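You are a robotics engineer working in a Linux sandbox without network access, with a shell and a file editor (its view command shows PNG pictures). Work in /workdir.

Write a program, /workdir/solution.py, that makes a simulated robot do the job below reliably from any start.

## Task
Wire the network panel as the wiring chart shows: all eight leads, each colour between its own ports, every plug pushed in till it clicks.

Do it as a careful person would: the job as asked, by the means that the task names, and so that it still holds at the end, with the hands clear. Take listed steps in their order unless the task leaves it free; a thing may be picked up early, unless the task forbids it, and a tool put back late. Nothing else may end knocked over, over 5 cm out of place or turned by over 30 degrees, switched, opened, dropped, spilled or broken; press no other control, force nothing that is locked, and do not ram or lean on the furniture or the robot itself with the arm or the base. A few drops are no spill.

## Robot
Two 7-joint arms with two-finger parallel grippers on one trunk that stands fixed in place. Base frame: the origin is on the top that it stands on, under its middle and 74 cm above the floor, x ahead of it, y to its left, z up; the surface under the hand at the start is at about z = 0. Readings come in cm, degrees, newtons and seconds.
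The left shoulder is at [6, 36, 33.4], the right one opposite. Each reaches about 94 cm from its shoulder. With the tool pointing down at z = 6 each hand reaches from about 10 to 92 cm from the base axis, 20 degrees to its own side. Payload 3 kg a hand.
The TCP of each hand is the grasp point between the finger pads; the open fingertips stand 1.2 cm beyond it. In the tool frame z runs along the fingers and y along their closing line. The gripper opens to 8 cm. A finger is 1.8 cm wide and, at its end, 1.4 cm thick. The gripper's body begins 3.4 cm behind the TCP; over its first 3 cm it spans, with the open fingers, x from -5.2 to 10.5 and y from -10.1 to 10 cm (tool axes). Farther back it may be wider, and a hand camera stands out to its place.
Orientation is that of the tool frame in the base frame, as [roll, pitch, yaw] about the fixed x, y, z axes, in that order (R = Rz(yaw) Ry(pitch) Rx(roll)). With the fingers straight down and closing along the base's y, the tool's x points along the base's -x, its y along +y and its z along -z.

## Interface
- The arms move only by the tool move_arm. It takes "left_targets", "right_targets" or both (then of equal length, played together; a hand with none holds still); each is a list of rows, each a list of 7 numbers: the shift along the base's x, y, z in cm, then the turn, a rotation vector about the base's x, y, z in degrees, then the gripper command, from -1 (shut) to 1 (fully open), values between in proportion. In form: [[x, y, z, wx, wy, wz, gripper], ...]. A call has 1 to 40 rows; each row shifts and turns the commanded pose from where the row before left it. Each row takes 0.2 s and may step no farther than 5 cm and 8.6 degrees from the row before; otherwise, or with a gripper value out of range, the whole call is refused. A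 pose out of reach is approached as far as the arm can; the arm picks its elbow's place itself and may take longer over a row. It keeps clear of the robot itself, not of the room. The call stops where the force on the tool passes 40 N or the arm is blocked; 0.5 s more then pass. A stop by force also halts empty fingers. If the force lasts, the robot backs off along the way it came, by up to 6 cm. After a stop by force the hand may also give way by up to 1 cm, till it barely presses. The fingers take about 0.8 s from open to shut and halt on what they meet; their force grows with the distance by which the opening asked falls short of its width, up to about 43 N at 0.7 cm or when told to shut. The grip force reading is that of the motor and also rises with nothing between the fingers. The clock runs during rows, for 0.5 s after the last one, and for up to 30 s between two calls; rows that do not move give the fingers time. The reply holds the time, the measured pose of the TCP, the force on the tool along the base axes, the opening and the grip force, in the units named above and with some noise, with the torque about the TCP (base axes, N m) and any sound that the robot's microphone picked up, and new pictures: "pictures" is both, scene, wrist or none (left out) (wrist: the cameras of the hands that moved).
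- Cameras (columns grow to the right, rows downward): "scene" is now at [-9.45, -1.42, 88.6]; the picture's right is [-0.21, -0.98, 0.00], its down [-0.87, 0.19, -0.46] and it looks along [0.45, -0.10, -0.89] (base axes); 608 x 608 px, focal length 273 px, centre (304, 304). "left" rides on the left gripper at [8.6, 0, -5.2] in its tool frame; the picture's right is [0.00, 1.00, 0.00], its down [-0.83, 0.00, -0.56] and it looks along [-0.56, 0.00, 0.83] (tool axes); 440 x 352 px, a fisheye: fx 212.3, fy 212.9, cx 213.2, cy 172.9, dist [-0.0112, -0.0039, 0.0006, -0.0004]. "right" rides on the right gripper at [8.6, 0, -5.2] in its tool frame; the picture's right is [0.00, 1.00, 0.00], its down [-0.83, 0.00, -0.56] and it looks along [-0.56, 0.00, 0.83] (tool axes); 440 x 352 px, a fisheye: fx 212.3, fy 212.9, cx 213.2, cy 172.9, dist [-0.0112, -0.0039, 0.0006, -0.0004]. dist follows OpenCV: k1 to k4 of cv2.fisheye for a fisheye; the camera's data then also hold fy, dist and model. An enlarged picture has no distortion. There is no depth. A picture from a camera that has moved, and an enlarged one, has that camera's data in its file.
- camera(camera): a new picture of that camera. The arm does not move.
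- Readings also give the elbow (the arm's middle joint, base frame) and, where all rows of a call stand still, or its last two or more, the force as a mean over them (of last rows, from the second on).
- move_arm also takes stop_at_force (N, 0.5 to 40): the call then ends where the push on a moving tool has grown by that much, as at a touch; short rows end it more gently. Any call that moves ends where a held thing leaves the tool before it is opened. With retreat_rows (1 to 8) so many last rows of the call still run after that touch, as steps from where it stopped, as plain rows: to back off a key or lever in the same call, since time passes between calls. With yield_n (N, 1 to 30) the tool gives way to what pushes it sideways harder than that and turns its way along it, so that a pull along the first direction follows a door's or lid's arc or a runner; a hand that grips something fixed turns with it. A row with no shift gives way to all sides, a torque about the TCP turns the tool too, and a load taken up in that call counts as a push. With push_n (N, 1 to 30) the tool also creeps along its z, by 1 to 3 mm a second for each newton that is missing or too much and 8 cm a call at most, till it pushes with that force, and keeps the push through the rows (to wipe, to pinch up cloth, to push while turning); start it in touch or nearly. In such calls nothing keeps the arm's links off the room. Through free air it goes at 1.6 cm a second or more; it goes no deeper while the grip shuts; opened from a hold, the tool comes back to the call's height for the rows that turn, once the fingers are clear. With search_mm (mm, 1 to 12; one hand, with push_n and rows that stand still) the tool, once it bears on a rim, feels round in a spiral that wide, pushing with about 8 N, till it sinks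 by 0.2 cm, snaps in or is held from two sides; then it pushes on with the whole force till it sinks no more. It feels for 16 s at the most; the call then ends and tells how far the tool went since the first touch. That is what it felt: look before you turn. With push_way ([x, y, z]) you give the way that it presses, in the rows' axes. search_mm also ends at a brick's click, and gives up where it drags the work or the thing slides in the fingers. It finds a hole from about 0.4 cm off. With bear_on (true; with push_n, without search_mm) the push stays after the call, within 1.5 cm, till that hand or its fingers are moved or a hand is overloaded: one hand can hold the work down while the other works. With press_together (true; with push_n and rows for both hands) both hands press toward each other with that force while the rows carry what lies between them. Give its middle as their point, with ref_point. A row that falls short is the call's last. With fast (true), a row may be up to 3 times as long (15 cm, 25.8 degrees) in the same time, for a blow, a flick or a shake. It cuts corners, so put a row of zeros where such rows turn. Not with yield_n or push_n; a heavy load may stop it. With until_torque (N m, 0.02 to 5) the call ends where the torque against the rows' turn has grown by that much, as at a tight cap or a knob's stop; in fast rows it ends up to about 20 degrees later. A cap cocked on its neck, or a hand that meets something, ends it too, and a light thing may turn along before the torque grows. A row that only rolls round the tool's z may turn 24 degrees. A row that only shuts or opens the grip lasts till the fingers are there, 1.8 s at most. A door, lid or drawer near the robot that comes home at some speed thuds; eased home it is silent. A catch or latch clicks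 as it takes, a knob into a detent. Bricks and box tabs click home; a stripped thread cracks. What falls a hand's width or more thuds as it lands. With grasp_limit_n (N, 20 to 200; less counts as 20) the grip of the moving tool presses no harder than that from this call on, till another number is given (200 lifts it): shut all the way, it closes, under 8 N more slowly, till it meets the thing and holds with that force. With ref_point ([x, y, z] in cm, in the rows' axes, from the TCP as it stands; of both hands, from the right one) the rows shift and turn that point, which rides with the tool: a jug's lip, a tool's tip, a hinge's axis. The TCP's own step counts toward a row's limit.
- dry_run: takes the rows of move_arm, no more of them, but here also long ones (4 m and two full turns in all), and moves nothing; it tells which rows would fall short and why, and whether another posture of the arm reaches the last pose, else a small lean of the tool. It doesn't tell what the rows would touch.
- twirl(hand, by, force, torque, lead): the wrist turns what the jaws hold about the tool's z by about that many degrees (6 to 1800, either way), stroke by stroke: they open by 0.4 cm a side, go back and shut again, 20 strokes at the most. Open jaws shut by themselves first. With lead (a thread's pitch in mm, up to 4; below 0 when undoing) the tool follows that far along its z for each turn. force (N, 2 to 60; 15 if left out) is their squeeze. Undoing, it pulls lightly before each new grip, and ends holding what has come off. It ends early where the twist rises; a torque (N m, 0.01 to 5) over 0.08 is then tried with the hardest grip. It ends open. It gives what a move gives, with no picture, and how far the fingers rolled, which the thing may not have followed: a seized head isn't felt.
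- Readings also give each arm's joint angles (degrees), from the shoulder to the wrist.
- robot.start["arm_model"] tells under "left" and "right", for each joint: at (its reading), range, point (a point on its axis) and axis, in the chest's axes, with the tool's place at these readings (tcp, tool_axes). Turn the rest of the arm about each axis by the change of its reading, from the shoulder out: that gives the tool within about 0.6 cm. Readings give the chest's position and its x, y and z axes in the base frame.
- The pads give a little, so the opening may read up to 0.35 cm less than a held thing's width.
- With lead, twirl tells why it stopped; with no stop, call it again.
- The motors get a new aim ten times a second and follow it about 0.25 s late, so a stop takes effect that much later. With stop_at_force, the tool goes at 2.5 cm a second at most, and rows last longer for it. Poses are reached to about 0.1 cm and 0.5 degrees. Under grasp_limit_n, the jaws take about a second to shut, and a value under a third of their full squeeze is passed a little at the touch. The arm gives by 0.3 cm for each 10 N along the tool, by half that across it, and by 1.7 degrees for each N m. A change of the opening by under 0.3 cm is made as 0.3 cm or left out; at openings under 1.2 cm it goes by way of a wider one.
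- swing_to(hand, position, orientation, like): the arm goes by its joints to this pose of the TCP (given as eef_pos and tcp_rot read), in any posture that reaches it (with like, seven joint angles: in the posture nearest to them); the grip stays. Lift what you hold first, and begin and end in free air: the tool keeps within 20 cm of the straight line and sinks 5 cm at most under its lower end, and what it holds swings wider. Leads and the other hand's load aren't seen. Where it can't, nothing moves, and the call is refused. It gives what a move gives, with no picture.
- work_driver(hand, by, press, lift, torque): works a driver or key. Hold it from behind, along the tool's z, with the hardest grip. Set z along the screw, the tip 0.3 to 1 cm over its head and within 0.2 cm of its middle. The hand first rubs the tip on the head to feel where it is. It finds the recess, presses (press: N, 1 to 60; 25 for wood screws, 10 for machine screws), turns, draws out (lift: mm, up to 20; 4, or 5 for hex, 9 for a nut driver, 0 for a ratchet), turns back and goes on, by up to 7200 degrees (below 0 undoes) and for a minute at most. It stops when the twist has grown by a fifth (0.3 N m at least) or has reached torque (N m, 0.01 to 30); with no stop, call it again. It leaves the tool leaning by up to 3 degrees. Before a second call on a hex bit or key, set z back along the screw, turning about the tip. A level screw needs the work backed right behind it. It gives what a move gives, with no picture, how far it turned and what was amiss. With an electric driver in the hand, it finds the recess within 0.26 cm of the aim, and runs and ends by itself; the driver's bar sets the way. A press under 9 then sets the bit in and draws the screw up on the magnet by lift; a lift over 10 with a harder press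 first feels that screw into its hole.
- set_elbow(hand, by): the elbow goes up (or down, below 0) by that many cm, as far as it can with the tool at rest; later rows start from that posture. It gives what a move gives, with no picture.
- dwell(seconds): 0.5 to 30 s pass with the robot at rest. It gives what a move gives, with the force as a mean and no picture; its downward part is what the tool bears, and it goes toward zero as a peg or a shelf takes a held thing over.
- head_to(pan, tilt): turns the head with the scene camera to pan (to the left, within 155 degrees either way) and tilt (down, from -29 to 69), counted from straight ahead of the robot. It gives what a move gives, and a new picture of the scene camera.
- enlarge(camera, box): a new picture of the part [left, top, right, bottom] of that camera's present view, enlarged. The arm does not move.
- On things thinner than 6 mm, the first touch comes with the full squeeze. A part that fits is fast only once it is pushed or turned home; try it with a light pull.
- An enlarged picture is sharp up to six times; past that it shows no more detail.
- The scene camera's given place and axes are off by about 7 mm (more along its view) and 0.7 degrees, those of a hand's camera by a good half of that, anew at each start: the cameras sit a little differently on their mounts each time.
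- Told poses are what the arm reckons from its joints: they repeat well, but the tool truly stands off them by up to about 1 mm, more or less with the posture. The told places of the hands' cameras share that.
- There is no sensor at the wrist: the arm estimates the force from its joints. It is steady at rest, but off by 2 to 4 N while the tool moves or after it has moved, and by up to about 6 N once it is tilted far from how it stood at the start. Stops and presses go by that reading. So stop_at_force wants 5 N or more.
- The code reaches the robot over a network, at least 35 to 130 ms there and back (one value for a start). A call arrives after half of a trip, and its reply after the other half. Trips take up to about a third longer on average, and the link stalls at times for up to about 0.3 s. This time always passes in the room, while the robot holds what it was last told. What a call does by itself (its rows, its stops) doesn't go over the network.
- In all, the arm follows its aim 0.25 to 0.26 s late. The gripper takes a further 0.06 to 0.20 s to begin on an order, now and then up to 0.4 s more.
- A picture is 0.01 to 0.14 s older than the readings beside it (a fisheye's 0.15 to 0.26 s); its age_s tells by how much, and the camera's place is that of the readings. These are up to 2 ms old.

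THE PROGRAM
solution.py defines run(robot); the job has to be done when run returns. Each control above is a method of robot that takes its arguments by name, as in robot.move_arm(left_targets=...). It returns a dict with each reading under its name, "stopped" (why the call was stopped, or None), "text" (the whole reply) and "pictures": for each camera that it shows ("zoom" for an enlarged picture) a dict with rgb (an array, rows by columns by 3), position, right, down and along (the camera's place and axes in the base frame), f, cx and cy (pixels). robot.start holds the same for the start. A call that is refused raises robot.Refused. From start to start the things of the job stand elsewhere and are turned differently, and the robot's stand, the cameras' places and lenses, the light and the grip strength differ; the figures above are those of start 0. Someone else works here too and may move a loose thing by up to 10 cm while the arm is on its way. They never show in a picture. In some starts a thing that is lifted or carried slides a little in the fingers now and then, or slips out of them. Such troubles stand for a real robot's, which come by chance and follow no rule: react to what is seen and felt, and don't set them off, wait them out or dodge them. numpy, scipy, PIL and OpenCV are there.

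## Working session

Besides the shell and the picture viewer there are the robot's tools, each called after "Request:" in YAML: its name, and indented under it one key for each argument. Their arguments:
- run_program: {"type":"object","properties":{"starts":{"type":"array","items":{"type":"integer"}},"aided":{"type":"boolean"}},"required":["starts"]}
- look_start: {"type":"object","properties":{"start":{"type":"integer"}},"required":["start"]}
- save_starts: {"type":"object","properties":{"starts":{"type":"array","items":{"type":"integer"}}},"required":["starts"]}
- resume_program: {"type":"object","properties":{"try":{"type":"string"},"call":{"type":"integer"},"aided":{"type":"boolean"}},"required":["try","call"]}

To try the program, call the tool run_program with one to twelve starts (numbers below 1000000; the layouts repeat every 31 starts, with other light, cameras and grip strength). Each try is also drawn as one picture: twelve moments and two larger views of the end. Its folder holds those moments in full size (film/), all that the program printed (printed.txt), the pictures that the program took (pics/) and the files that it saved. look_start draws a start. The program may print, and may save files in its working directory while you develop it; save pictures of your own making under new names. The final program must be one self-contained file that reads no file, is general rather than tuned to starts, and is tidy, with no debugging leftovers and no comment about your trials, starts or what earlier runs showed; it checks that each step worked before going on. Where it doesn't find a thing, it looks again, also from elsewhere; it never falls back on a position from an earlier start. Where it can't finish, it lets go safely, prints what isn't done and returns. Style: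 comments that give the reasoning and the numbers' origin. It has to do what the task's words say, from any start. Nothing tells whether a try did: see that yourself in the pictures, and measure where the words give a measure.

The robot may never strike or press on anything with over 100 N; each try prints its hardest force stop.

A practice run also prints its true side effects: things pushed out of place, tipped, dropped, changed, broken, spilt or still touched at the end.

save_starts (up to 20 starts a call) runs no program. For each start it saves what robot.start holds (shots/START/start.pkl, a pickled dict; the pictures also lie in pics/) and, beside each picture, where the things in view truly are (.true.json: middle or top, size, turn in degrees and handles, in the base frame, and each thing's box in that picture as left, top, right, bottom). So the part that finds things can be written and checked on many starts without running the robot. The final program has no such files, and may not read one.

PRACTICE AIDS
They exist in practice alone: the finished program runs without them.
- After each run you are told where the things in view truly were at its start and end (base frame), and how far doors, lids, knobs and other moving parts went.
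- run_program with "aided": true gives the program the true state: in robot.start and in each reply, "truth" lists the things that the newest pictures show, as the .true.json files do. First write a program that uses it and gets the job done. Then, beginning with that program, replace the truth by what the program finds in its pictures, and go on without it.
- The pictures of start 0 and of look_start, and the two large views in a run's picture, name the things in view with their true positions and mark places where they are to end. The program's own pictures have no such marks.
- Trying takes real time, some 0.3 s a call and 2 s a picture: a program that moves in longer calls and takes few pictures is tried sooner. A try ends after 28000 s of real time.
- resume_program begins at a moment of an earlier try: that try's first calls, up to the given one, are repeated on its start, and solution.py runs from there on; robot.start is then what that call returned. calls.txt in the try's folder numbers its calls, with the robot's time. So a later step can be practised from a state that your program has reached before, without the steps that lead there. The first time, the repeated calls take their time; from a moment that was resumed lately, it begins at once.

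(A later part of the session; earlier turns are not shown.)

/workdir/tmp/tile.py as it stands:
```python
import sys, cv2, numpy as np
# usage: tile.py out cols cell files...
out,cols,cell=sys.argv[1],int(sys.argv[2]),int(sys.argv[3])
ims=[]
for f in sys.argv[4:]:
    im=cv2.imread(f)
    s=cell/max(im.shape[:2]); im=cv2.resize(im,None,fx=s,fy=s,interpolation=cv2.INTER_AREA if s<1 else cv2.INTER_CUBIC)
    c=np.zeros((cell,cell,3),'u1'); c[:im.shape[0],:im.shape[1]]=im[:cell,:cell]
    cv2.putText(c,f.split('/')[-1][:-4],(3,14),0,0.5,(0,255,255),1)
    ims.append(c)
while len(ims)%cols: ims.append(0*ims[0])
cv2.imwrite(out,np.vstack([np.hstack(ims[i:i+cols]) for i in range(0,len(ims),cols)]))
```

View /workdir/tmp/a.png

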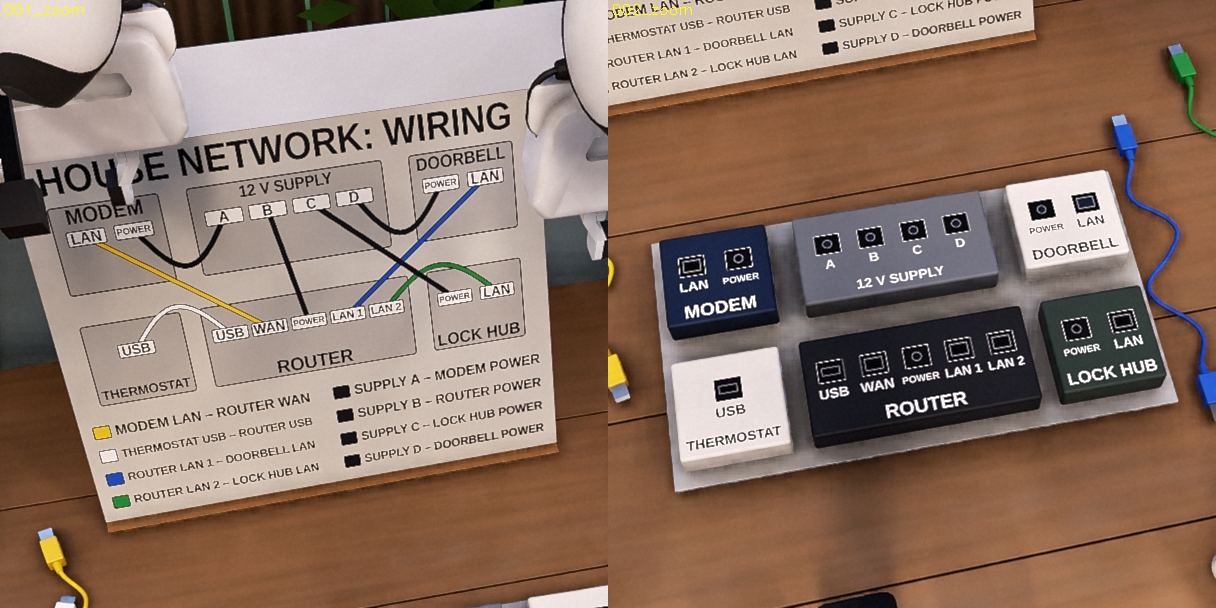

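View /workdir/tmp/b.png

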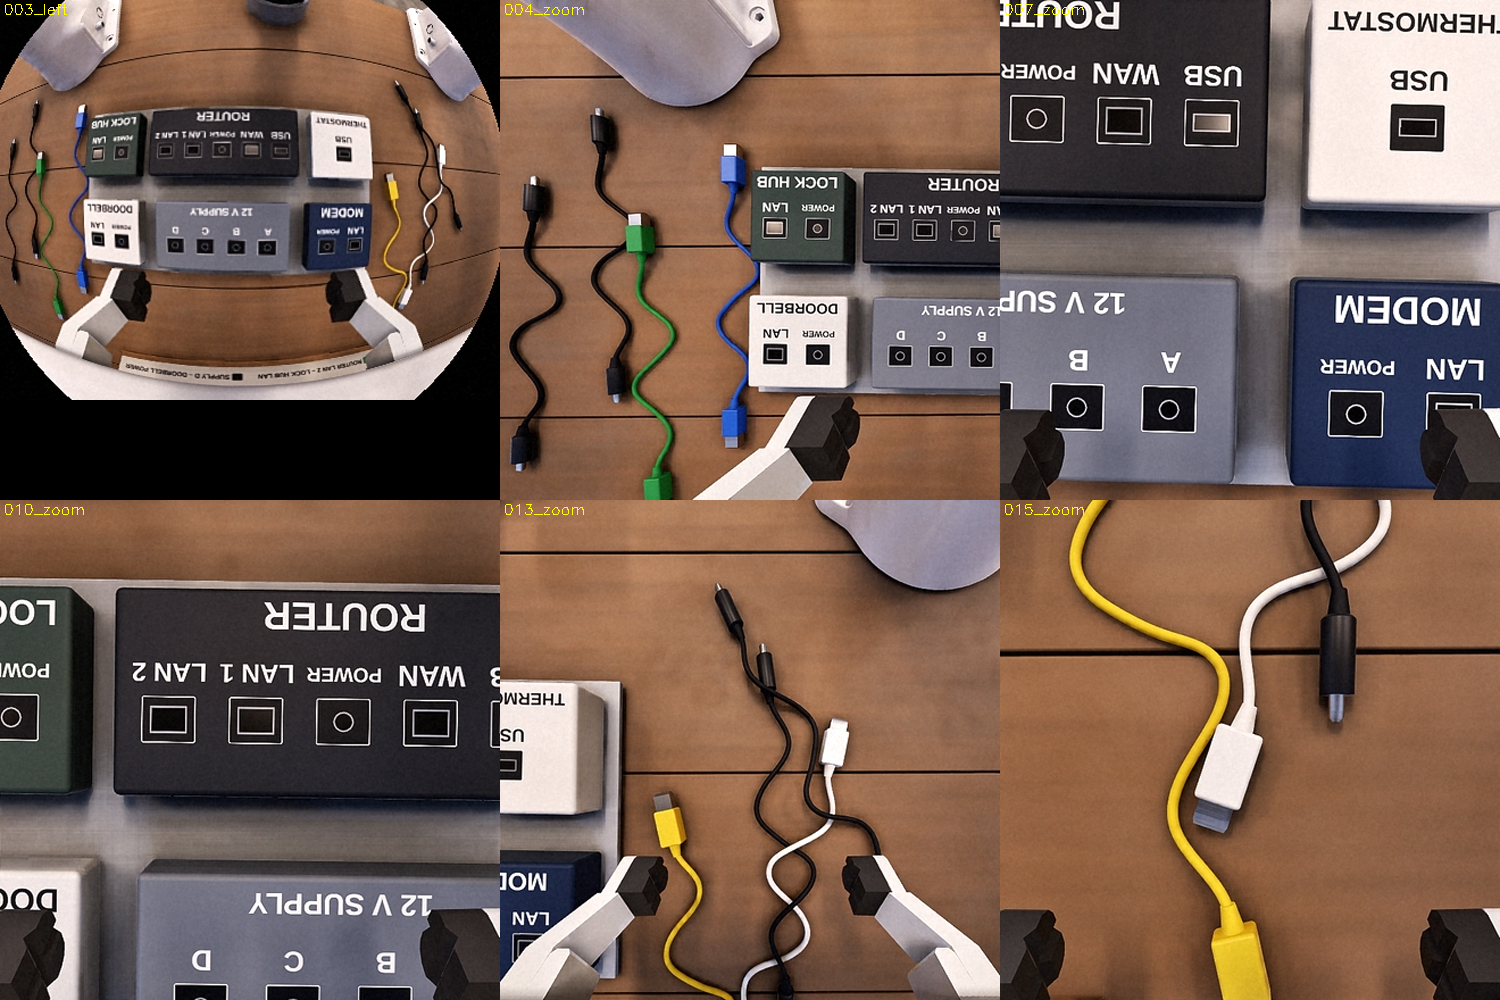

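```bash
cd /workdir; python3 - <<'E'
import json,glob,collections
c=collections.Counter(); n=collections.Counter()
ex={}
for f in glob.glob('shots/*/pics/*.true.json'):
    t=json.load(open(f))['things']; n[len(t)]+=1
    for a in t: c[a['name']]+=1; ex[a['name']]=a
print(c,n)
for k,v in ex.items():
    if 'plug' not in k and 'lead' not in k: print(v)
E
cat > solution.py <<'E'
import numpy as np
from scipy.spatial.transform import Rotation as Rot

def Rof(r,h): return Rot.from_euler('xyz', r[h+'_tcp_rot'], degrees=True).as_matrix()
DOWN=np.diag([-1.,1,-1])
def run(robot):
    st={'r':robot.start}
    def goto(h,p,R,g=1,**k):
        r=st['r']; p0=np.array(r[h+'_eef_pos']); R0=Rof(r,h)
        d=np.array(p)-p0; w=np.degrees(Rot.from_matrix(R@R0.T).as_rotvec())
        n=int(max(np.linalg.norm(d)/4,np.linalg.norm(w)/8))+1
        rows=[list(d/n)+list(w/n)+[g]]*n+[[0]*6+[g]]*3
        st['r']=robot.move_arm(**{h+'_targets':rows},**k)
        r=st['r'];print(h,r[h+'_eef_pos'],r[h+'_tcp_rot'],r[h+'_opening'],r['stopped'])
    def zoom(cam,pic,P,half):
        q=np.array(P)-pic['position']; z=q@pic['along']
        u=pic['cx']+pic['f']*(q@pic['right'])/z; v=pic['cy']+pic['f']*(q@pic['down'])/z
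        s=half*pic['f']/z
        return robot.enlarge(camera=cam,box=[int(u-s),int(v-s),int(u+s),int(v+s)])
    Ry=lambda a: Rot.from_euler('y',a,degrees=True).as_matrix()
    Rx=lambda a: Rot.from_euler('x',a,degrees=True).as_matrix()
    Rz=lambda a: Rot.from_euler('z',a,degrees=True).as_matrix()
    goto('right',[40,-45,30],DOWN,pictures='none')
    goto('left',[35,15,30],DOWN,pictures='none')
    pic=robot.start['pictures']['scene']
    P=np.array([30,0,25.]); v=P-pic['position']; v/=np.linalg.norm(v)
    z=np.array([0,-1.,0]); z-=v*(v@z); z/=np.linalg.norm(z)
    # x toward the camera: front view
    R=np.stack([-v,np.cross(z,-v),z],1)
    goto('left',P,R,g=-0.6,pictures='none')
    zoom('scene',pic,P-6*z,13)
    zoom('scene',pic,P-2*z,5)
    R=np.stack([np.cross(-v,z),-v,z],1)
    goto('left',P,R,g=-0.6,pictures='none')
    zoom('scene',pic,P-6*z,13)
    zoom('scene',pic,P-2*z,5)
    zoom('scene',pic,P-15*z,25)
    r=robot.enlarge(camera='left',box=[163,210,263,310])
    print(r.get('truth'))
E
```

```text
Counter({'black power plug': 234, 'yellow network plug': 120, 'white usb plug': 120, 'black power lead': 120, 'blue network plug': 120, 'yellow network lead': 60, 'white usb lead': 60, 'blue network lead': 60, 'green network lead': 60, 'green network plug': 6}) Counter({16: 60})
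```

Request:
run_program:
  starts: [0]
  aided: true

```text
start 0: the program ran to its end; ended at 13 s after 10 calls; force stops 0; side effects: none; picture: runs/004_start0/film.png
truly, at the start (base frame, cm): yellow network lead middle [42.9, 17.8, 0.2]; yellow network plug middle [30.8, 15.6, 0.7], turned -78.0 degrees; yellow network plug middle [55.0, 20.9, 0.7], turned -78.0 degrees; white usb lead middle [36.7, 24.4, 0.3]; white usb plug middle [25.2, 27.8, 0.5], turned -102.0 degrees; white usb plug middle [48.0, 20.4, 0.5], turned -109.0 degrees; black power lead middle [32.0, 23.9, 0.4]; black power plug middle [19.6, 22.8, 0.6], turned -83.0 degrees; black power plug middle [44.3, 24.1, 0.7], turned -91.0 degrees; black power lead middle [25.9, 26.0, 0.9]; black power plug middle [15.1, 20.0, 0.6], turned 115.0 degrees; black power plug middle [36.4, 32.6, 0.6], turned 125.0 degrees; blue network lead middle [32.0, -30.8, 0.2]; blue network plug middle [19.6, -30.8, 0.7], turned -90.0 degrees; blue network plug middle [44.4, -30.8, 0.7], turned -90.0 degrees; green network lead middle [38.5, -39.1, 0.2]
truly, at the end (base frame, cm): yellow network lead middle [42.9, 17.8, 0.2]; yellow network plug middle [30.8, 15.6, 0.7], turned -78.0 degrees; yellow network plug middle [55.0, 20.9, 0.7], turned -78.0 degrees; white usb lead middle [36.7, 24.4, 0.3]; white usb plug middle [25.2, 27.8, 0.5], turned -102.0 degrees; white usb plug middle [48.0, 20.4, 0.5], turned -109.0 degrees; black power lead middle [32.0, 23.9, 0.4]; black power plug middle [19.6, 22.8, 0.6], turned -83.0 degrees; black power plug middle [44.3, 24.1, 0.7], turned -91.0 degrees; black power lead middle [25.9, 26.0, 0.9]; black power plug middle [15.1, 20.0, 0.6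], turned 115.0 degrees; black power plug middle [36.4, 32.6, 0.6], turned 125.0 degrees; blue network lead middle [32.0, -30.8, 0.2]; blue network plug middle [19.6, -30.8, 0.7], turned -90.0 degrees; blue network plug middle [44.4, -30.8, 0.7], turned -90.0 degrees; green network lead middle [38.5, -39.1, 0.2]
0.0, 0.0, -179.9] 8.0 None
left [30.01, 0.06, 25.03] [-91.7, -58.1, -177.9] 1.59 None
left [30.0, -0.05, 25.04] [91.1, -31.9, -0.2] 1.59 None
[{'name': 'yellow network lead', 'centre': [42.9, 17.8, 0.2], 'corners': [[32.9, 16.1, 0.7], [32.9, 16.1, 0.7], [52.9, 20.4, 0.7], [52.9, 20.4, 0.7]], 'top_z': 0.7}, {'name': 'yellow network plug', 'centre': [30.8, 15.6, 0.7], 'size': [1.5, 1.3, 4.8], 'yaw': -78.0, 'tilt': 90, 'foot_top_z': [0.0, 1.3]}, {'name': 'yellow network plug', 'centre': [55.0, 20.9, 0.7], 'size': [1.5, 1.3, 4.8], 'yaw': -78.0, 'tilt': 90, 'foot_top_z': [0.0, 1.3]}, {'name': 'white usb lead', 'centre': [36.7, 24.4, 0.3], 'corners': [[27.1, 27.4, 0.5], [46.1, 21.1, 0.5], [46.1, 21.1, 0.5], [27.1, 27.4, 0.5]], 'top_z': 0.6}, {'name': 'white usb plug', 'centre': [25.2, 27.8, 0.5], 'size': [1.6, 1.0, 4.4], 'yaw': -102.0, 'tilt': 90, 'foot_top_z': [0.0, 1.0]}, {'name': 'white usb plug', 'centre': [48.0, 20.4, 0.5], 'size': [1.6, 1.0, 4.4], 'yaw': -109.0, 'tilt': 90, 'foot_top_z': [0.0, 1.0]}, {'name': 'black power lead', 'centre': [32.0, 23.9, 0.4], 'corners': [[21.7, 23.0, 0.6], [21.7, 23.0, 0.6], [42.3, 24.1, 0.7], [42.3, 24.1, 0.7]], 'top_z': 0.7}, {'name': 'black power plug', 'centre': [19.6, 22.8, 0.6], 'size': [1.2, 1.2, 4.5], 'yaw': -83.0, 'tilt': 90, 'foot_top_z': [0.0, 1.2]}, {'name': 'black power plug', 'centre': [44.3, 24.1, 0.7], 'size': [1.2, 1.2, 4.5], 'yaw': -91.0, 'tilt': 87, 'foot_top_z': [-0.1, 1.4]}, {'name': 'black power lead', 'centre':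 [25.9, 26.0, 0.9], 'corners': [[16.9, 20.9, 0.6], [16.9, 20.9, 0.6], [34.7, 31.4, 0.6], [34.7, 31.4, 0.6]], 'top_z': 1.9}, {'name': 'black power plug', 'centre': [15.1, 20.0, 0.6], 'size': [1.2, 1.2, 4.5], 'yaw': 115.0, 'tilt': 90, 'foot_top_z': [-0.2, 1.4]}, {'name': 'black power plug', 'centre': [36.4, 32.6, 0.6], 'size': [1.2, 1.2, 4.5], 'yaw': 125.0, 'tilt': 90, 'foot_top_z': [-0.2, 1.4]}, {'name': 'blue network lead', 'centre': [32.0, -30.8, 0.2], 'corners': [[21.8, -30.8, 0.7], [42.2, -30.8, 0.7], [42.2, -30.8, 0.7], [21.8, -30.8, 0.7]], 'top_z': 0.7}, {'name': 'blue network plug', 'centre': [19.6, -30.8, 0.7], 'size': [1.5, 1.3, 4.8], 'yaw': -90.0, 'tilt': 90, 'foot_top_z': [0.0, 1.3]}, {'name': 'blue network plug', 'centre': [44.4, -30.8, 0.7], 'size': [1.5, 1.3, 4.8], 'yaw': -90.0, 'tilt': 90, 'foot_top_z': [0.0, 1.3]}, {'name': 'green network lead', 'centre': [38.5, -39.1, 0.2], 'corners': [[28.4, -39.8, 0.7], [48.7, -38.4, 0.7], [48.7, -38.4, 0.7], [28.4, -39.8, 0.7]], 'top_z': 0.7}]
```

```bash
cd /workdir; P=runs/004_start0/pics; ls $P/*zoom.png; python3 tmp/tile.py tmp/a.png 3 520 $P/*zoom.png
```

```text
runs/004_start0/pics/005_zoom.png
runs/004_start0/pics/006_zoom.png
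runs/004_start0/pics/008_zoom.png
runs/004_start0/pics/009_zoom.png
runs/004_start0/pics/010_zoom.png
runs/004_start0/pics/011_zoom.png
```

View /workdir/tmp/a.png

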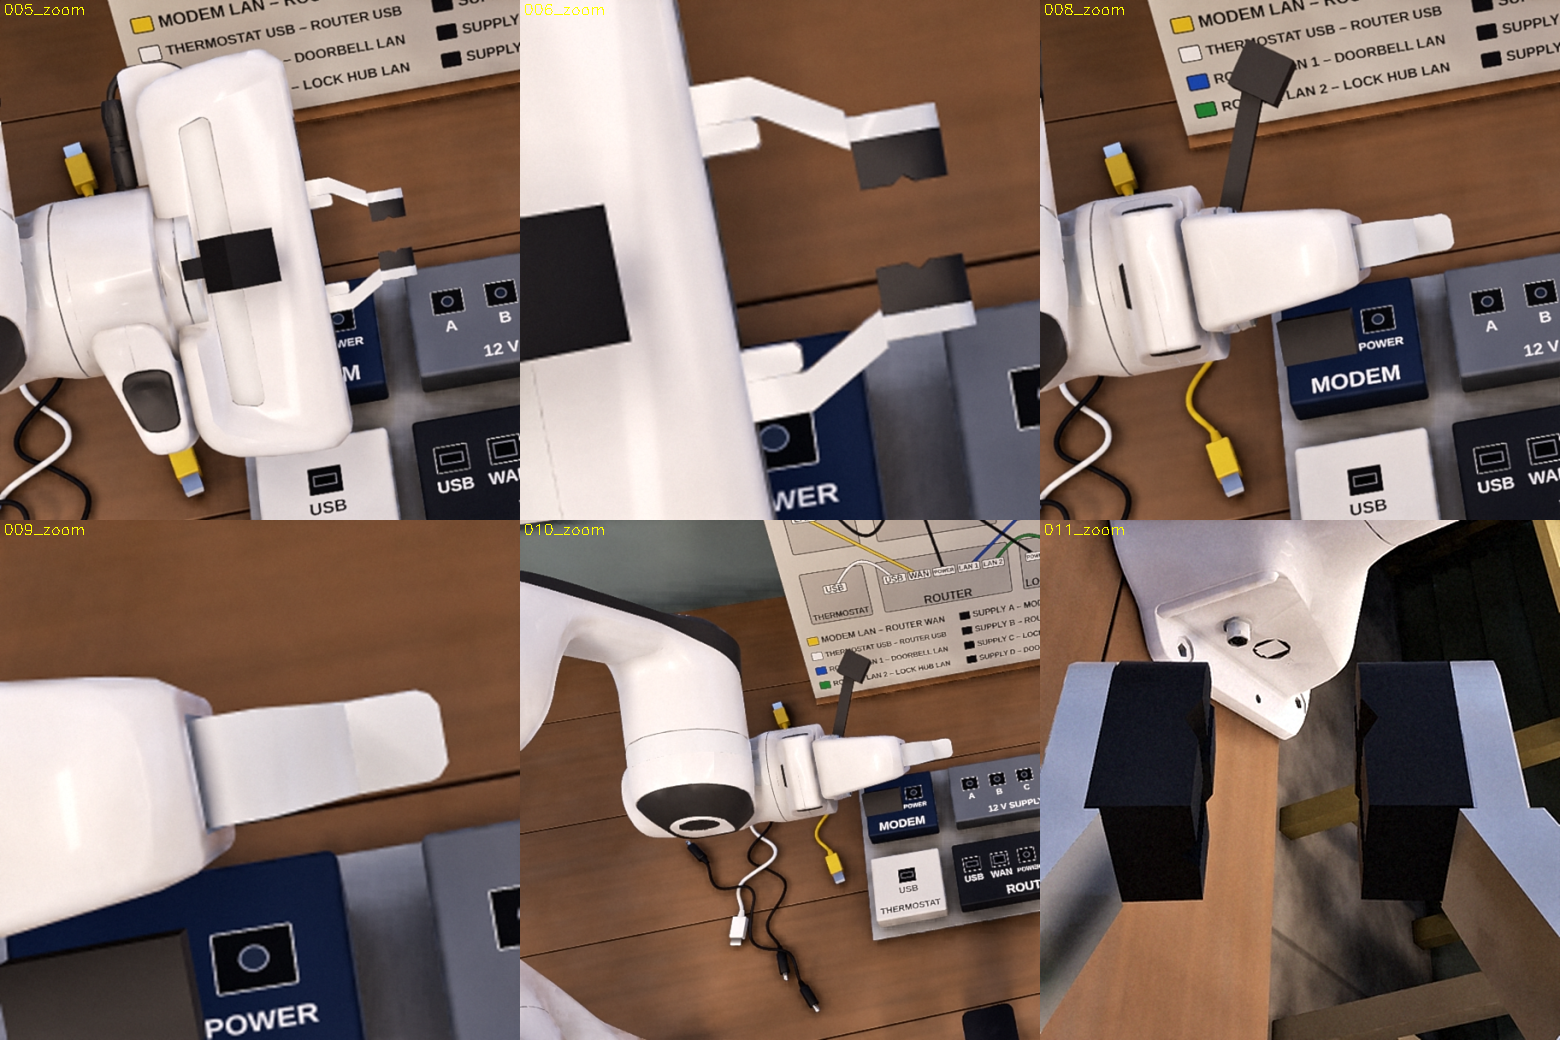

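```bash
cd /workdir; cat > solution.py <<'E'
import numpy as np, pickle
from scipy.spatial.transform import Rotation as Rot

def Rof(r,h): return Rot.from_euler('xyz', r[h+'_tcp_rot'], degrees=True).as_matrix()
DOWN=np.diag([-1.,1,-1])
def run(robot):
    st={'r':robot.start}; log=[]
    def goto(h,p,R,g=1,**k):
        r=st['r']; p0=np.array(r[h+'_eef_pos']); R0=Rof(r,h)
        d=np.array(p)-p0; w=np.degrees(Rot.from_matrix(R@R0.T).as_rotvec())
        n=int(max(np.linalg.norm(d)/4,np.linalg.norm(w)/8))+1
        rows=[list(d/n)+list(w/n)+[g]]*n+[[0]*6+[g]]*3
        st['r']=robot.move_arm(**{h+'_targets':rows},**k)
        r=st['r'];print(h,r[h+'_eef_pos'],r[h+'_tcp_rot'],r[h+'_opening'],r['stopped'])
    def zoom(cam,pic,P,half):
        q=np.array(P)-pic['position']; z=q@pic['along']
        u=pic['cx']+pic['f']*(q@pic['right'])/z; v=pic['cy']+pic['f']*(q@pic['down'])/z
        s=half*pic['f']/z
        r=robot.enlarge(camera=cam,box=[int(u-s),int(v-s),int(u+s),int(v+s)])
        log.append((r['pictures']['zoom'],np.array(st['r']['left_eef_pos']),Rof(st['r'],'left')))
    goto('right',[40,-45,30],DOWN,pictures='none')
    goto('left',[35,15,30],DOWN,pictures='none')
    pic=robot.start['pictures']['scene']
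    P=np.array([22,-8,30.]); v=P-pic['position']; v/=np.linalg.norm(v)
    z=np.array([0,-1.,0]); z-=v*(v@z); z/=np.linalg.norm(z)
    R=np.stack([-v,np.cross(z,-v),z],1)
    goto('left',P,R,g=-0.6,pictures='none')
    zoom('scene',pic,P-6*z,13)
    R=np.stack([np.cross(-v,z),-v,z],1)
    goto('left',P,R,g=-0.6,pictures='none')
    zoom('scene',pic,P-6*z,13)
    zoom('scene',pic,P-15*z,25)
    R=np.stack([v,np.cross(z,v),z],1)
    goto('left',P,R,g=-0.6,pictures='none')
    zoom('scene',pic,P-6*z,13)
    pickle.dump(log,open('hand.pkl','wb'))
E
```

```text
(no output)
```

Request:
run_program:
  starts: [0]

```text
start 0: the program ran to its end; ended at 17 s after 9 calls; force stops 0; side effects: none; picture: runs/005_start0/film.png
truly, at the start (base frame, cm): yellow network lead middle [42.9, 17.8, 0.2]; yellow network plug middle [30.8, 15.6, 0.7], turned -78.0 degrees; yellow network plug middle [55.0, 20.9, 0.7], turned -78.0 degrees; white usb lead middle [36.7, 24.4, 0.3]; white usb plug middle [25.2, 27.8, 0.5], turned -102.0 degrees; white usb plug middle [48.0, 20.4, 0.5], turned -109.0 degrees; black power lead middle [32.0, 23.9, 0.4]; black power plug middle [19.6, 22.8, 0.6], turned -83.0 degrees; black power plug middle [44.3, 24.1, 0.7], turned -91.0 degrees; black power lead middle [25.9, 26.0, 0.9]; black power plug middle [15.1, 20.0, 0.6], turned 115.0 degrees; black power plug middle [36.4, 32.6, 0.6], turned 125.0 degrees; blue network lead middle [32.0, -30.8, 0.2]; blue network plug middle [19.6, -30.8, 0.7], turned -90.0 degrees; blue network plug middle [44.4, -30.8, 0.7], turned -90.0 degrees; green network lead middle [38.5, -39.1, 0.2]
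truly, at the end (base frame, cm): yellow network lead middle [42.9, 17.8, 0.2]; yellow network plug middle [30.8, 15.6, 0.7], turned -78.0 degrees; yellow network plug middle [55.0, 20.9, 0.7], turned -78.0 degrees; white usb lead middle [36.7, 24.4, 0.3]; white usb plug middle [25.2, 27.8, 0.5], turned -102.0 degrees; white usb plug middle [48.0, 20.4, 0.5], turned -109.0 degrees; black power lead middle [32.0, 23.9, 0.4]; black power plug middle [19.6, 22.8, 0.6], turned -83.0 degrees; black power plug middle [44.3, 24.1, 0.7], turned -91.0 degrees; black power lead middle [25.9, 26.0, 0.9]; black power plug middle [15.1, 20.0, 0.6], turned 115.0 degrees; black power plug middle [36.4, 32.6, 0.6], turned 125.0 degrees; blue network lead middle [32.0, -30.8, 0.2]; blue network plug middle [19.6, -30.8, 0.7], turned -90.0 degrees; blue network plug middle [44.4, -30.8, 0.7], turned -90.0 degrees; green network lead middle [38.5, -39.1, 0.2]
right [39.96, -44.98, 29.99] [-180.0, -0.1, -179.9] 8.0 None
left [34.99, 15.05, 29.97] [-180.0, 0.0, -179.9] 8.0 None
left [21.98, -8.12, 30.05] [-79.4, -61.1, 167.9] 1.59 None
left [21.97, -8.01, 30.05] [84.7, -28.3, -0.3] 1.59 None
left [21.94, -7.95, 30.02] [80.1, 61.2, -11.3] 1.59 None
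```

```bash
cd /workdir; ls runs/005_start0; python3 - <<'E'
import pickle,numpy as np,cv2,glob
log=pickle.load(open(glob.glob('runs/005_start0/**/hand.pkl',recursive=True)[0],'rb'))
out=[]
for (pic,p,R),ax,S,z0 in zip(log,[1,0,0,1],[26,26,13,26],[-20,-20,-42,-20]):
    n=680
    zz=z0+np.arange(n)/S; aa=(n/2-np.arange(n))/S
    A,Z=np.meshgrid(aa,zz,indexing='ij')
    P=p+A[...,None]*R[:,ax]+Z[...,None]*R[:,2]-pic['position']
    u=pic['cx']+pic['f']*(P@pic['right'])/(P@pic['along']); v=pic['cy']+pic['f']*(P@pic['down'])/(P@pic['along'])
    im=cv2.remap(pic['rgb'],u.astype('f4'),v.astype('f4'),cv2.INTER_CUBIC)[...,::-1].copy()
    o=im.copy(); stp=2 if S>20 else 4
    for k in range(-44,30,stp):
        c=int((k-z0)*S); cv2.line(o,(c,0),(c,n),(0,0,255) if k==0 else (255,255,0),1); cv2.putText(im,str(k),(c+2,12),0,0.4,(0,255,255),1);cv2.putText(o,str(k),(c+2,12),0,0.4,(0,255,255),1)
        r=int(n/2-k*S); cv2.line(o,(0,r),(n,r),(0,0,255) if k==0 else (255,255,0),1); cv2.putText(im,str(k),(2,r-2),0,0.4,(0,255,255),1);cv2.putText(o,str(k),(2,r-2),0,0.4,(0,255,255),1)
    out.append(cv2.addWeighted(im,0.6,o,0.4,0))
cv2.imwrite('tmp/a.png',np.vstack([np.hstack(out[:2]),np.hstack(out[2:])]))
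E
```

```text
calls.txt
film
film.png
hand.pkl
pics
printed.txt
solution.py
```

View /workdir/tmp/a.png

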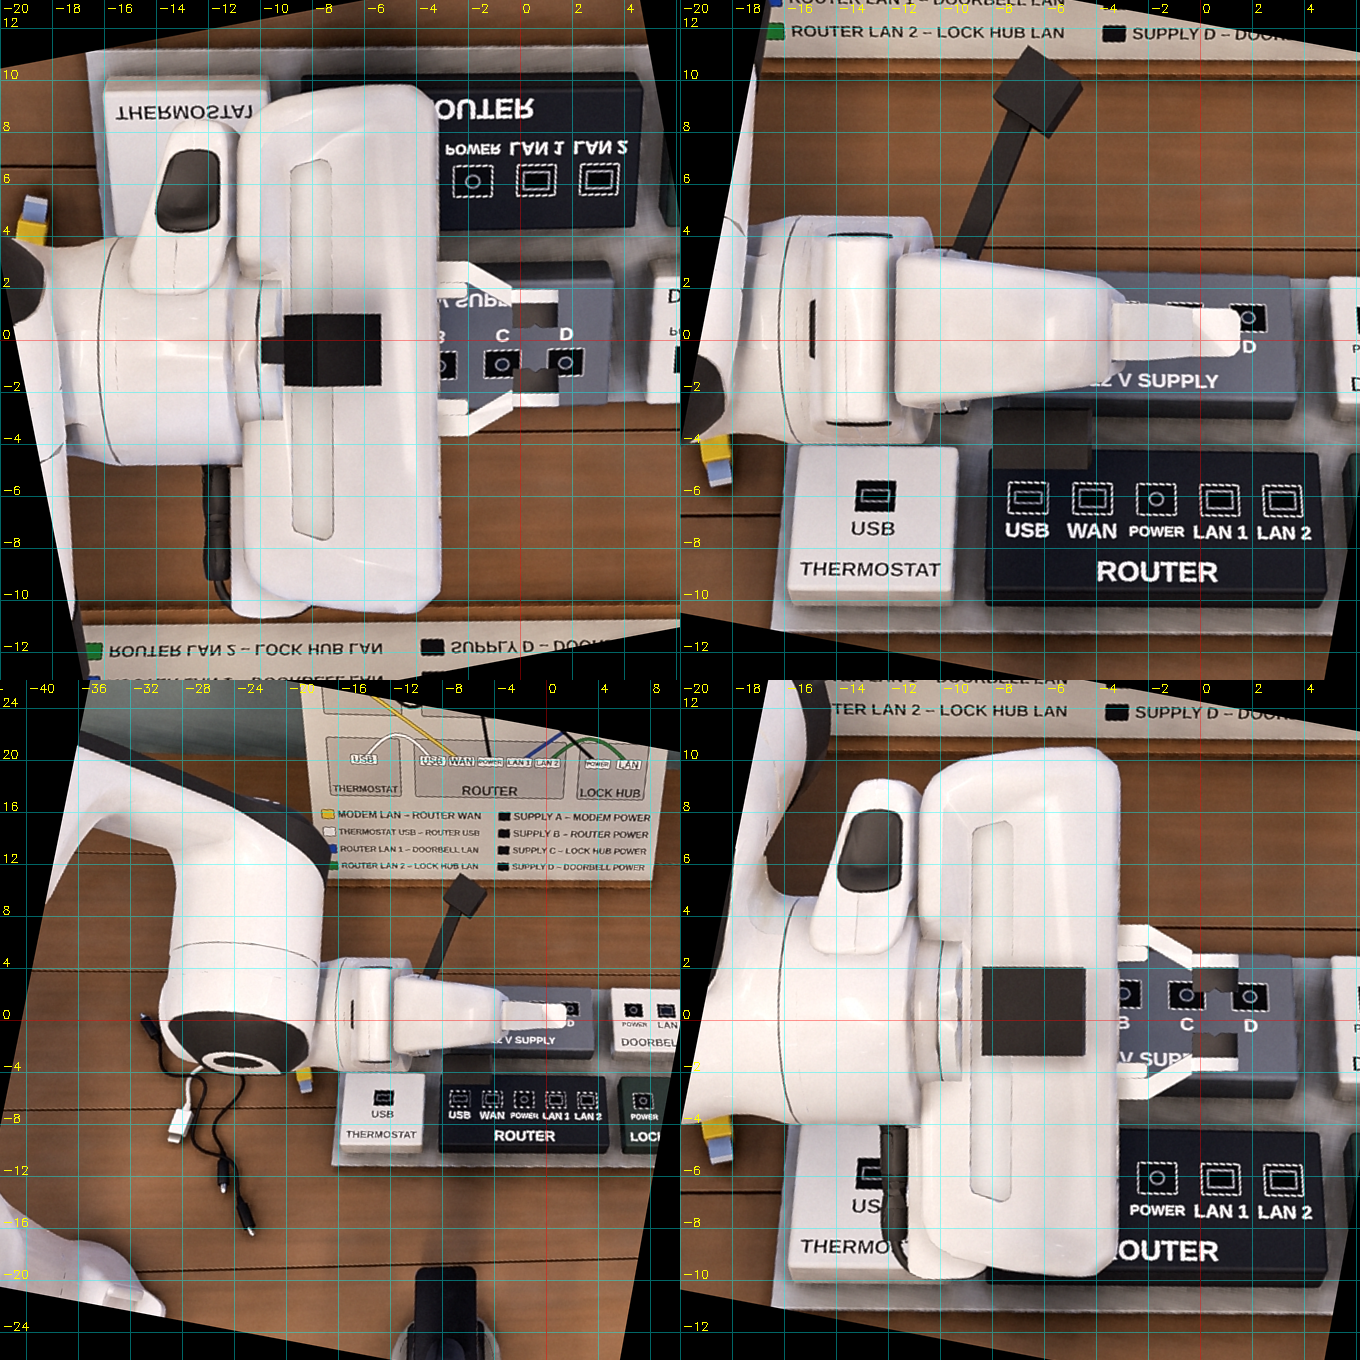

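```bash
cd /workdir
cat > tmp/base.py <<'E'
import numpy as np, pickle
from scipy.spatial.transform import Rotation as Rot
def Rof(r,h): return Rot.from_euler('xyz', r[h+'_tcp_rot'], degrees=True).as_matrix()
DOWN=np.diag([-1.,1,-1])
Ry=lambda a: Rot.from_euler('y',a,degrees=True).as_matrix()
Rx=lambda a: Rot.from_euler('x',a,degrees=True).as_matrix()
Rz=lambda a: Rot.from_euler('z',a,degrees=True).as_matrix()
CP=np.array([8.6,0,-5.2]); CR=np.array([[0,1,0],[-.8274,0,-.5616],[-.5616,0,.8274]]).T
class B:
    def __init__(s,robot): s.rb=robot; s.r=robot.start; s.log=[]; s.g={h:s.r[h+'_opening']/4-1 for h in('left','right')}
    def pose(s,h): return np.array(s.r[h+'_eef_pos']),Rof(s.r,h)
    def goto(s,h,p,R=None,g=None,step=4,tail=1,**k):
        p0,R0=s.pose(h)
        if R is None: R=R0
        if g is None: g=s.g[h]
        g=float(np.clip(g,-1,1)); s.g[h]=g
        d=np.array(p)-p0; w=np.degrees(Rot.from_matrix(R@R0.T).as_rotvec())
        n=int(max(np.linalg.norm(d)/step,np.linalg.norm(w)/8))+1
        rows=[list(d/n)+list(w/n)+[g]]*n+[[0]*6+[g]]*tail
        s.r=r=s.rb.move_arm(**{h+'_targets':rows},**k); s.say(h); return r
    def say(s,h):
        r=s.r
        extra=[l for l in r['text'].split('\n') if not l.startswith(('left','right','chest','head','clock'))]
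        print(r['clock'],h,r[h+'_eef_pos'],r[h+'_tcp_rot'],'op',r[h+'_opening'],'F',r[h+'_ft_force'],r['stopped'],extra)
    def look(s,h,P,half):
        p,R=s.pose(h); c=p+R@CP; q=(R@CR).T@(np.array(P)-c)
        th=np.arctan2(np.hypot(q[0],q[1]),q[2]); d=q[:2]/max(np.hypot(q[0],q[1]),1e-9)*th*212.5
        u,v=213.2+d[0],172.9+d[1]; w=np.arctan(half/np.linalg.norm(q))*212.5
        box=[int(max(u-w,0)),int(max(v-w,0)),int(min(u+w,440)),int(min(v+w,352))]
        r=s.rb.enlarge(camera=h,box=box); s.log.append((h,r['pictures']['zoom'],np.array(r.get(h+'_eef_pos',p)),R,box)); return r
    def scene(s,P,half):
        pic=s.sc if hasattr(s,'sc') else s.rb.camera(camera='scene')['pictures']['scene']; s.sc=pic
        q=np.array(P)-pic['position']; z=q@pic['along']
        u=pic['cx']+pic['f']*(q@pic['right'])/z; v=pic['cy']+pic['f']*(q@pic['down'])/z
        w=half*pic['f']/z
        r=s.rb.enlarge(camera='scene',box=[int(u-w),int(v-w),int(u+w),int(v+w)]); s.log.append(('scene',r['pictures']['zoom'],None,None,None)); return r
    def view(s,h,P,dist,yaw,tilt,half):
        R=Rz(yaw)@Ry(34-tilt)@DOWN; c=np.array(P)-dist*(R@CR)[:,2]
        s.goto(h,c-R@CP,R,tail=2); return s.look(h,P,half)
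E
cp tmp/base.py solution.py; cat >> solution.py <<'E'
def run(robot):
    b=B(robot)
    b.goto('right',[40,-50,32],DOWN); b.goto('left',[40,10,28],DOWN)
    b.scene([31,-8,3],23)
    for P,d,yaw,t,half in [([31,-8,3],32,0,0,21),([31,2,3],20,0,0,11),([31,-8,3],20,0,0,11),([31,-18,3],20,0,0,11),([31,-8,3],32,0,35,21),
        ([31,-8,3],32,-60,30,21),([31,-8,3],32,-90,0,21),([31,-8,3],32,-120,25,21),([31,-8,3],32,-170,15,21),([31,-8,3],32,-60,-10,21),([31,-8,3],32,50,10,21)]:
        b.view('left',P,d,yaw,t,half)
    b.view('left',[30.8,15.6,.7],16,0,0,3.5)
    b.view('left',[30.8,15.6,.7],20,-90,45,3.5)
    b.view('left',[25.2,27.8,.5],16,0,0,3.5)
    b.view('left',[25.2,27.8,.5],20,-90,45,3.5)
    b.view('left',[44.3,24.1,.7],16,0,0,3.5)
    b.view('left',[31,0,3],22,0,50,6)
    pickle.dump(b.log,open('log.pkl','wb'))
E
```

```text
(no output)
```

Request:
run_program:
  starts: [0]

```text
start 0: the program ran to its end; ended at 47 s after 38 calls; force stops 0; side effects: none; picture: runs/006_start0/film.png
truly, at the start (base frame, cm): yellow network lead middle [42.9, 17.8, 0.2]; yellow network plug middle [30.8, 15.6, 0.7], turned -78.0 degrees; yellow network plug middle [55.0, 20.9, 0.7], turned -78.0 degrees; white usb lead middle [36.7, 24.4, 0.3]; white usb plug middle [25.2, 27.8, 0.5], turned -102.0 degrees; white usb plug middle [48.0, 20.4, 0.5], turned -109.0 degrees; black power lead middle [32.0, 23.9, 0.4]; black power plug middle [19.6, 22.8, 0.6], turned -83.0 degrees; black power plug middle [44.3, 24.1, 0.7], turned -91.0 degrees; black power lead middle [25.9, 26.0, 0.9]; black power plug middle [15.1, 20.0, 0.6], turned 115.0 degrees; black power plug middle [36.4, 32.6, 0.6], turned 125.0 degrees; blue network lead middle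 [32.0, -30.8, 0.2]; blue network plug middle [19.6, -30.8, 0.7], turned -90.0 degrees; blue network plug middle [44.4, -30.8, 0.7], turned -90.0 degrees; green network lead middle [38.5, -39.1, 0.2]
truly, at the end (base frame, cm): yellow network lead middle [42.9, 17.8, 0.2]; yellow network plug middle [30.8, 15.6, 0.7], turned -78.0 degrees; yellow network plug middle [55.0, 20.9, 0.7], turned -78.0 degrees; white usb lead middle [36.7, 24.4, 0.3]; white usb plug middle [25.2, 27.8, 0.5], turned -102.0 degrees; white usb plug middle [48.0, 20.4, 0.5], turned -109.0 degrees; black power lead middle [32.0, 23.9, 0.4]; black power plug middle [44.3, 24.1, 0.7], turned -91.0 degrees; black power lead middle [25.9, 26.0, 0.9]; black power plug middle [36.4, 32.6, 0.6], turned 125.0 degrees; blue network lead middle [32.0, -30.8, 0.2]; blue network plug middle [19.6, -30.8, 0.7], turned -90.0 degrees; blue network plug middle [44.4, -30.8, 0.7], turned -90.0 degrees; green network lead middle [38.5, -39.1, 0.2]; green network plug middle [26.2, -39.9, 0.7], turned -87.0 degrees; green network plug middle [50.9, -38.3, 0.7], turned -86.0 degrees
2.0 right [39.98, -50.01, 31.96] [179.9, -0.1, -179.9] op 8.0 F [-0.5, 0.1, -0.4] None []
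3.8 left [40.03, 10.03, 27.99] [-180.0, 0.1, -179.9] op 8.0 F [-0.4, -0.4, -0.4] None []
6.1 left [35.11, -8.03, 25.86] [179.9, -34.1, -179.9] op 8.0 F [-0.6, -1.5, 0.6] None []
8.1 left [35.16, 2.01, 13.91] [179.9, -34.1, -179.9] op 8.0 F [0.2, -2.9, 1.0] None []
9.9 left [35.15, -8.05, 13.88] [-179.7, -33.7, 179.8] op 8.0 F [0.3, -1.0, 0.0] None []
11.6 left [35.15, -17.95, 13.88] [180.0, -34.2, 180.0] op 8.0 F [1.7, -2.1, 0.7] None []
13.7 left [21.22, -8.0, 24.12] [-180.0, 1.0, -179.9] op 8.0 F [0.2, 0.7, 0.2] None []
16.5 left [27.14, -1.22, 24.84] [-179.9, -4.1, 119.9] op 8.0 F [-0.6, -0.9, -0.4] None []
18.9 left [30.94, -12.08, 25.89] [179.8, -33.9, 90.1] op 8.0 F [-0.4, 0.8, -0.9] None []
21.0 left [33.89, -2.91, 25.46] [179.7, -9.3, 59.9] op 8.0 F [-2.1, 0.2, 0.8] None []
23.6 left [32.93, -7.76, 26.15] [-179.7, -18.7, 10.0] op 8.0 F [-3.2, 0.6, -0.8] None []
27.6 left [35.06, -14.8, 24.79] [179.9, -44.1, 120.0] op 8.0 F [1.6, -1.6, -1.1] None []
31.5 left [30.94, -7.92, 26.17] [-179.8, -23.8, -130.1] op 8.0 F [0.3, -1.6, 0.0] None []
34.3 left [34.96, 15.54, 7.62] [179.7, -34.3, -179.9] op 8.0 F [0.0, 1.3, -0.1] None []
38.2 left [30.87, 20.39, 11.34] [-179.8, 11.3, 90.1] op 8.0 F [-0.4, -1.5, 0.0] None []
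42.0 left [29.45, 27.8, 7.45] [179.9, -34.0, 179.9] op 8.0 F [0.7, -0.3, 1.1] None []
44.8 left [26.95, 30.57, 9.59] [-170.7, -7.4, 126.6] op 8.0 F [-0.9, -0.4, 0.3] None []
45.7 left [27.18, 30.49, 9.6] [-170.6, -7.9, 127.0] op 8.0 F [-0.9, 0.8, 0.8] None []
46.7 left [27.0, 28.91, 9.77] [-171.5, -6.9, 130.0] op 8.0 F [-0.2, -0.6, -0.4] None []
```

```bash
cd /workdir; P=runs/006_start0/pics; python3 tmp/tile.py tmp/a.png 4 380 $(ls $P/*zoom.png | head -16)
```

```text
(no output)
```

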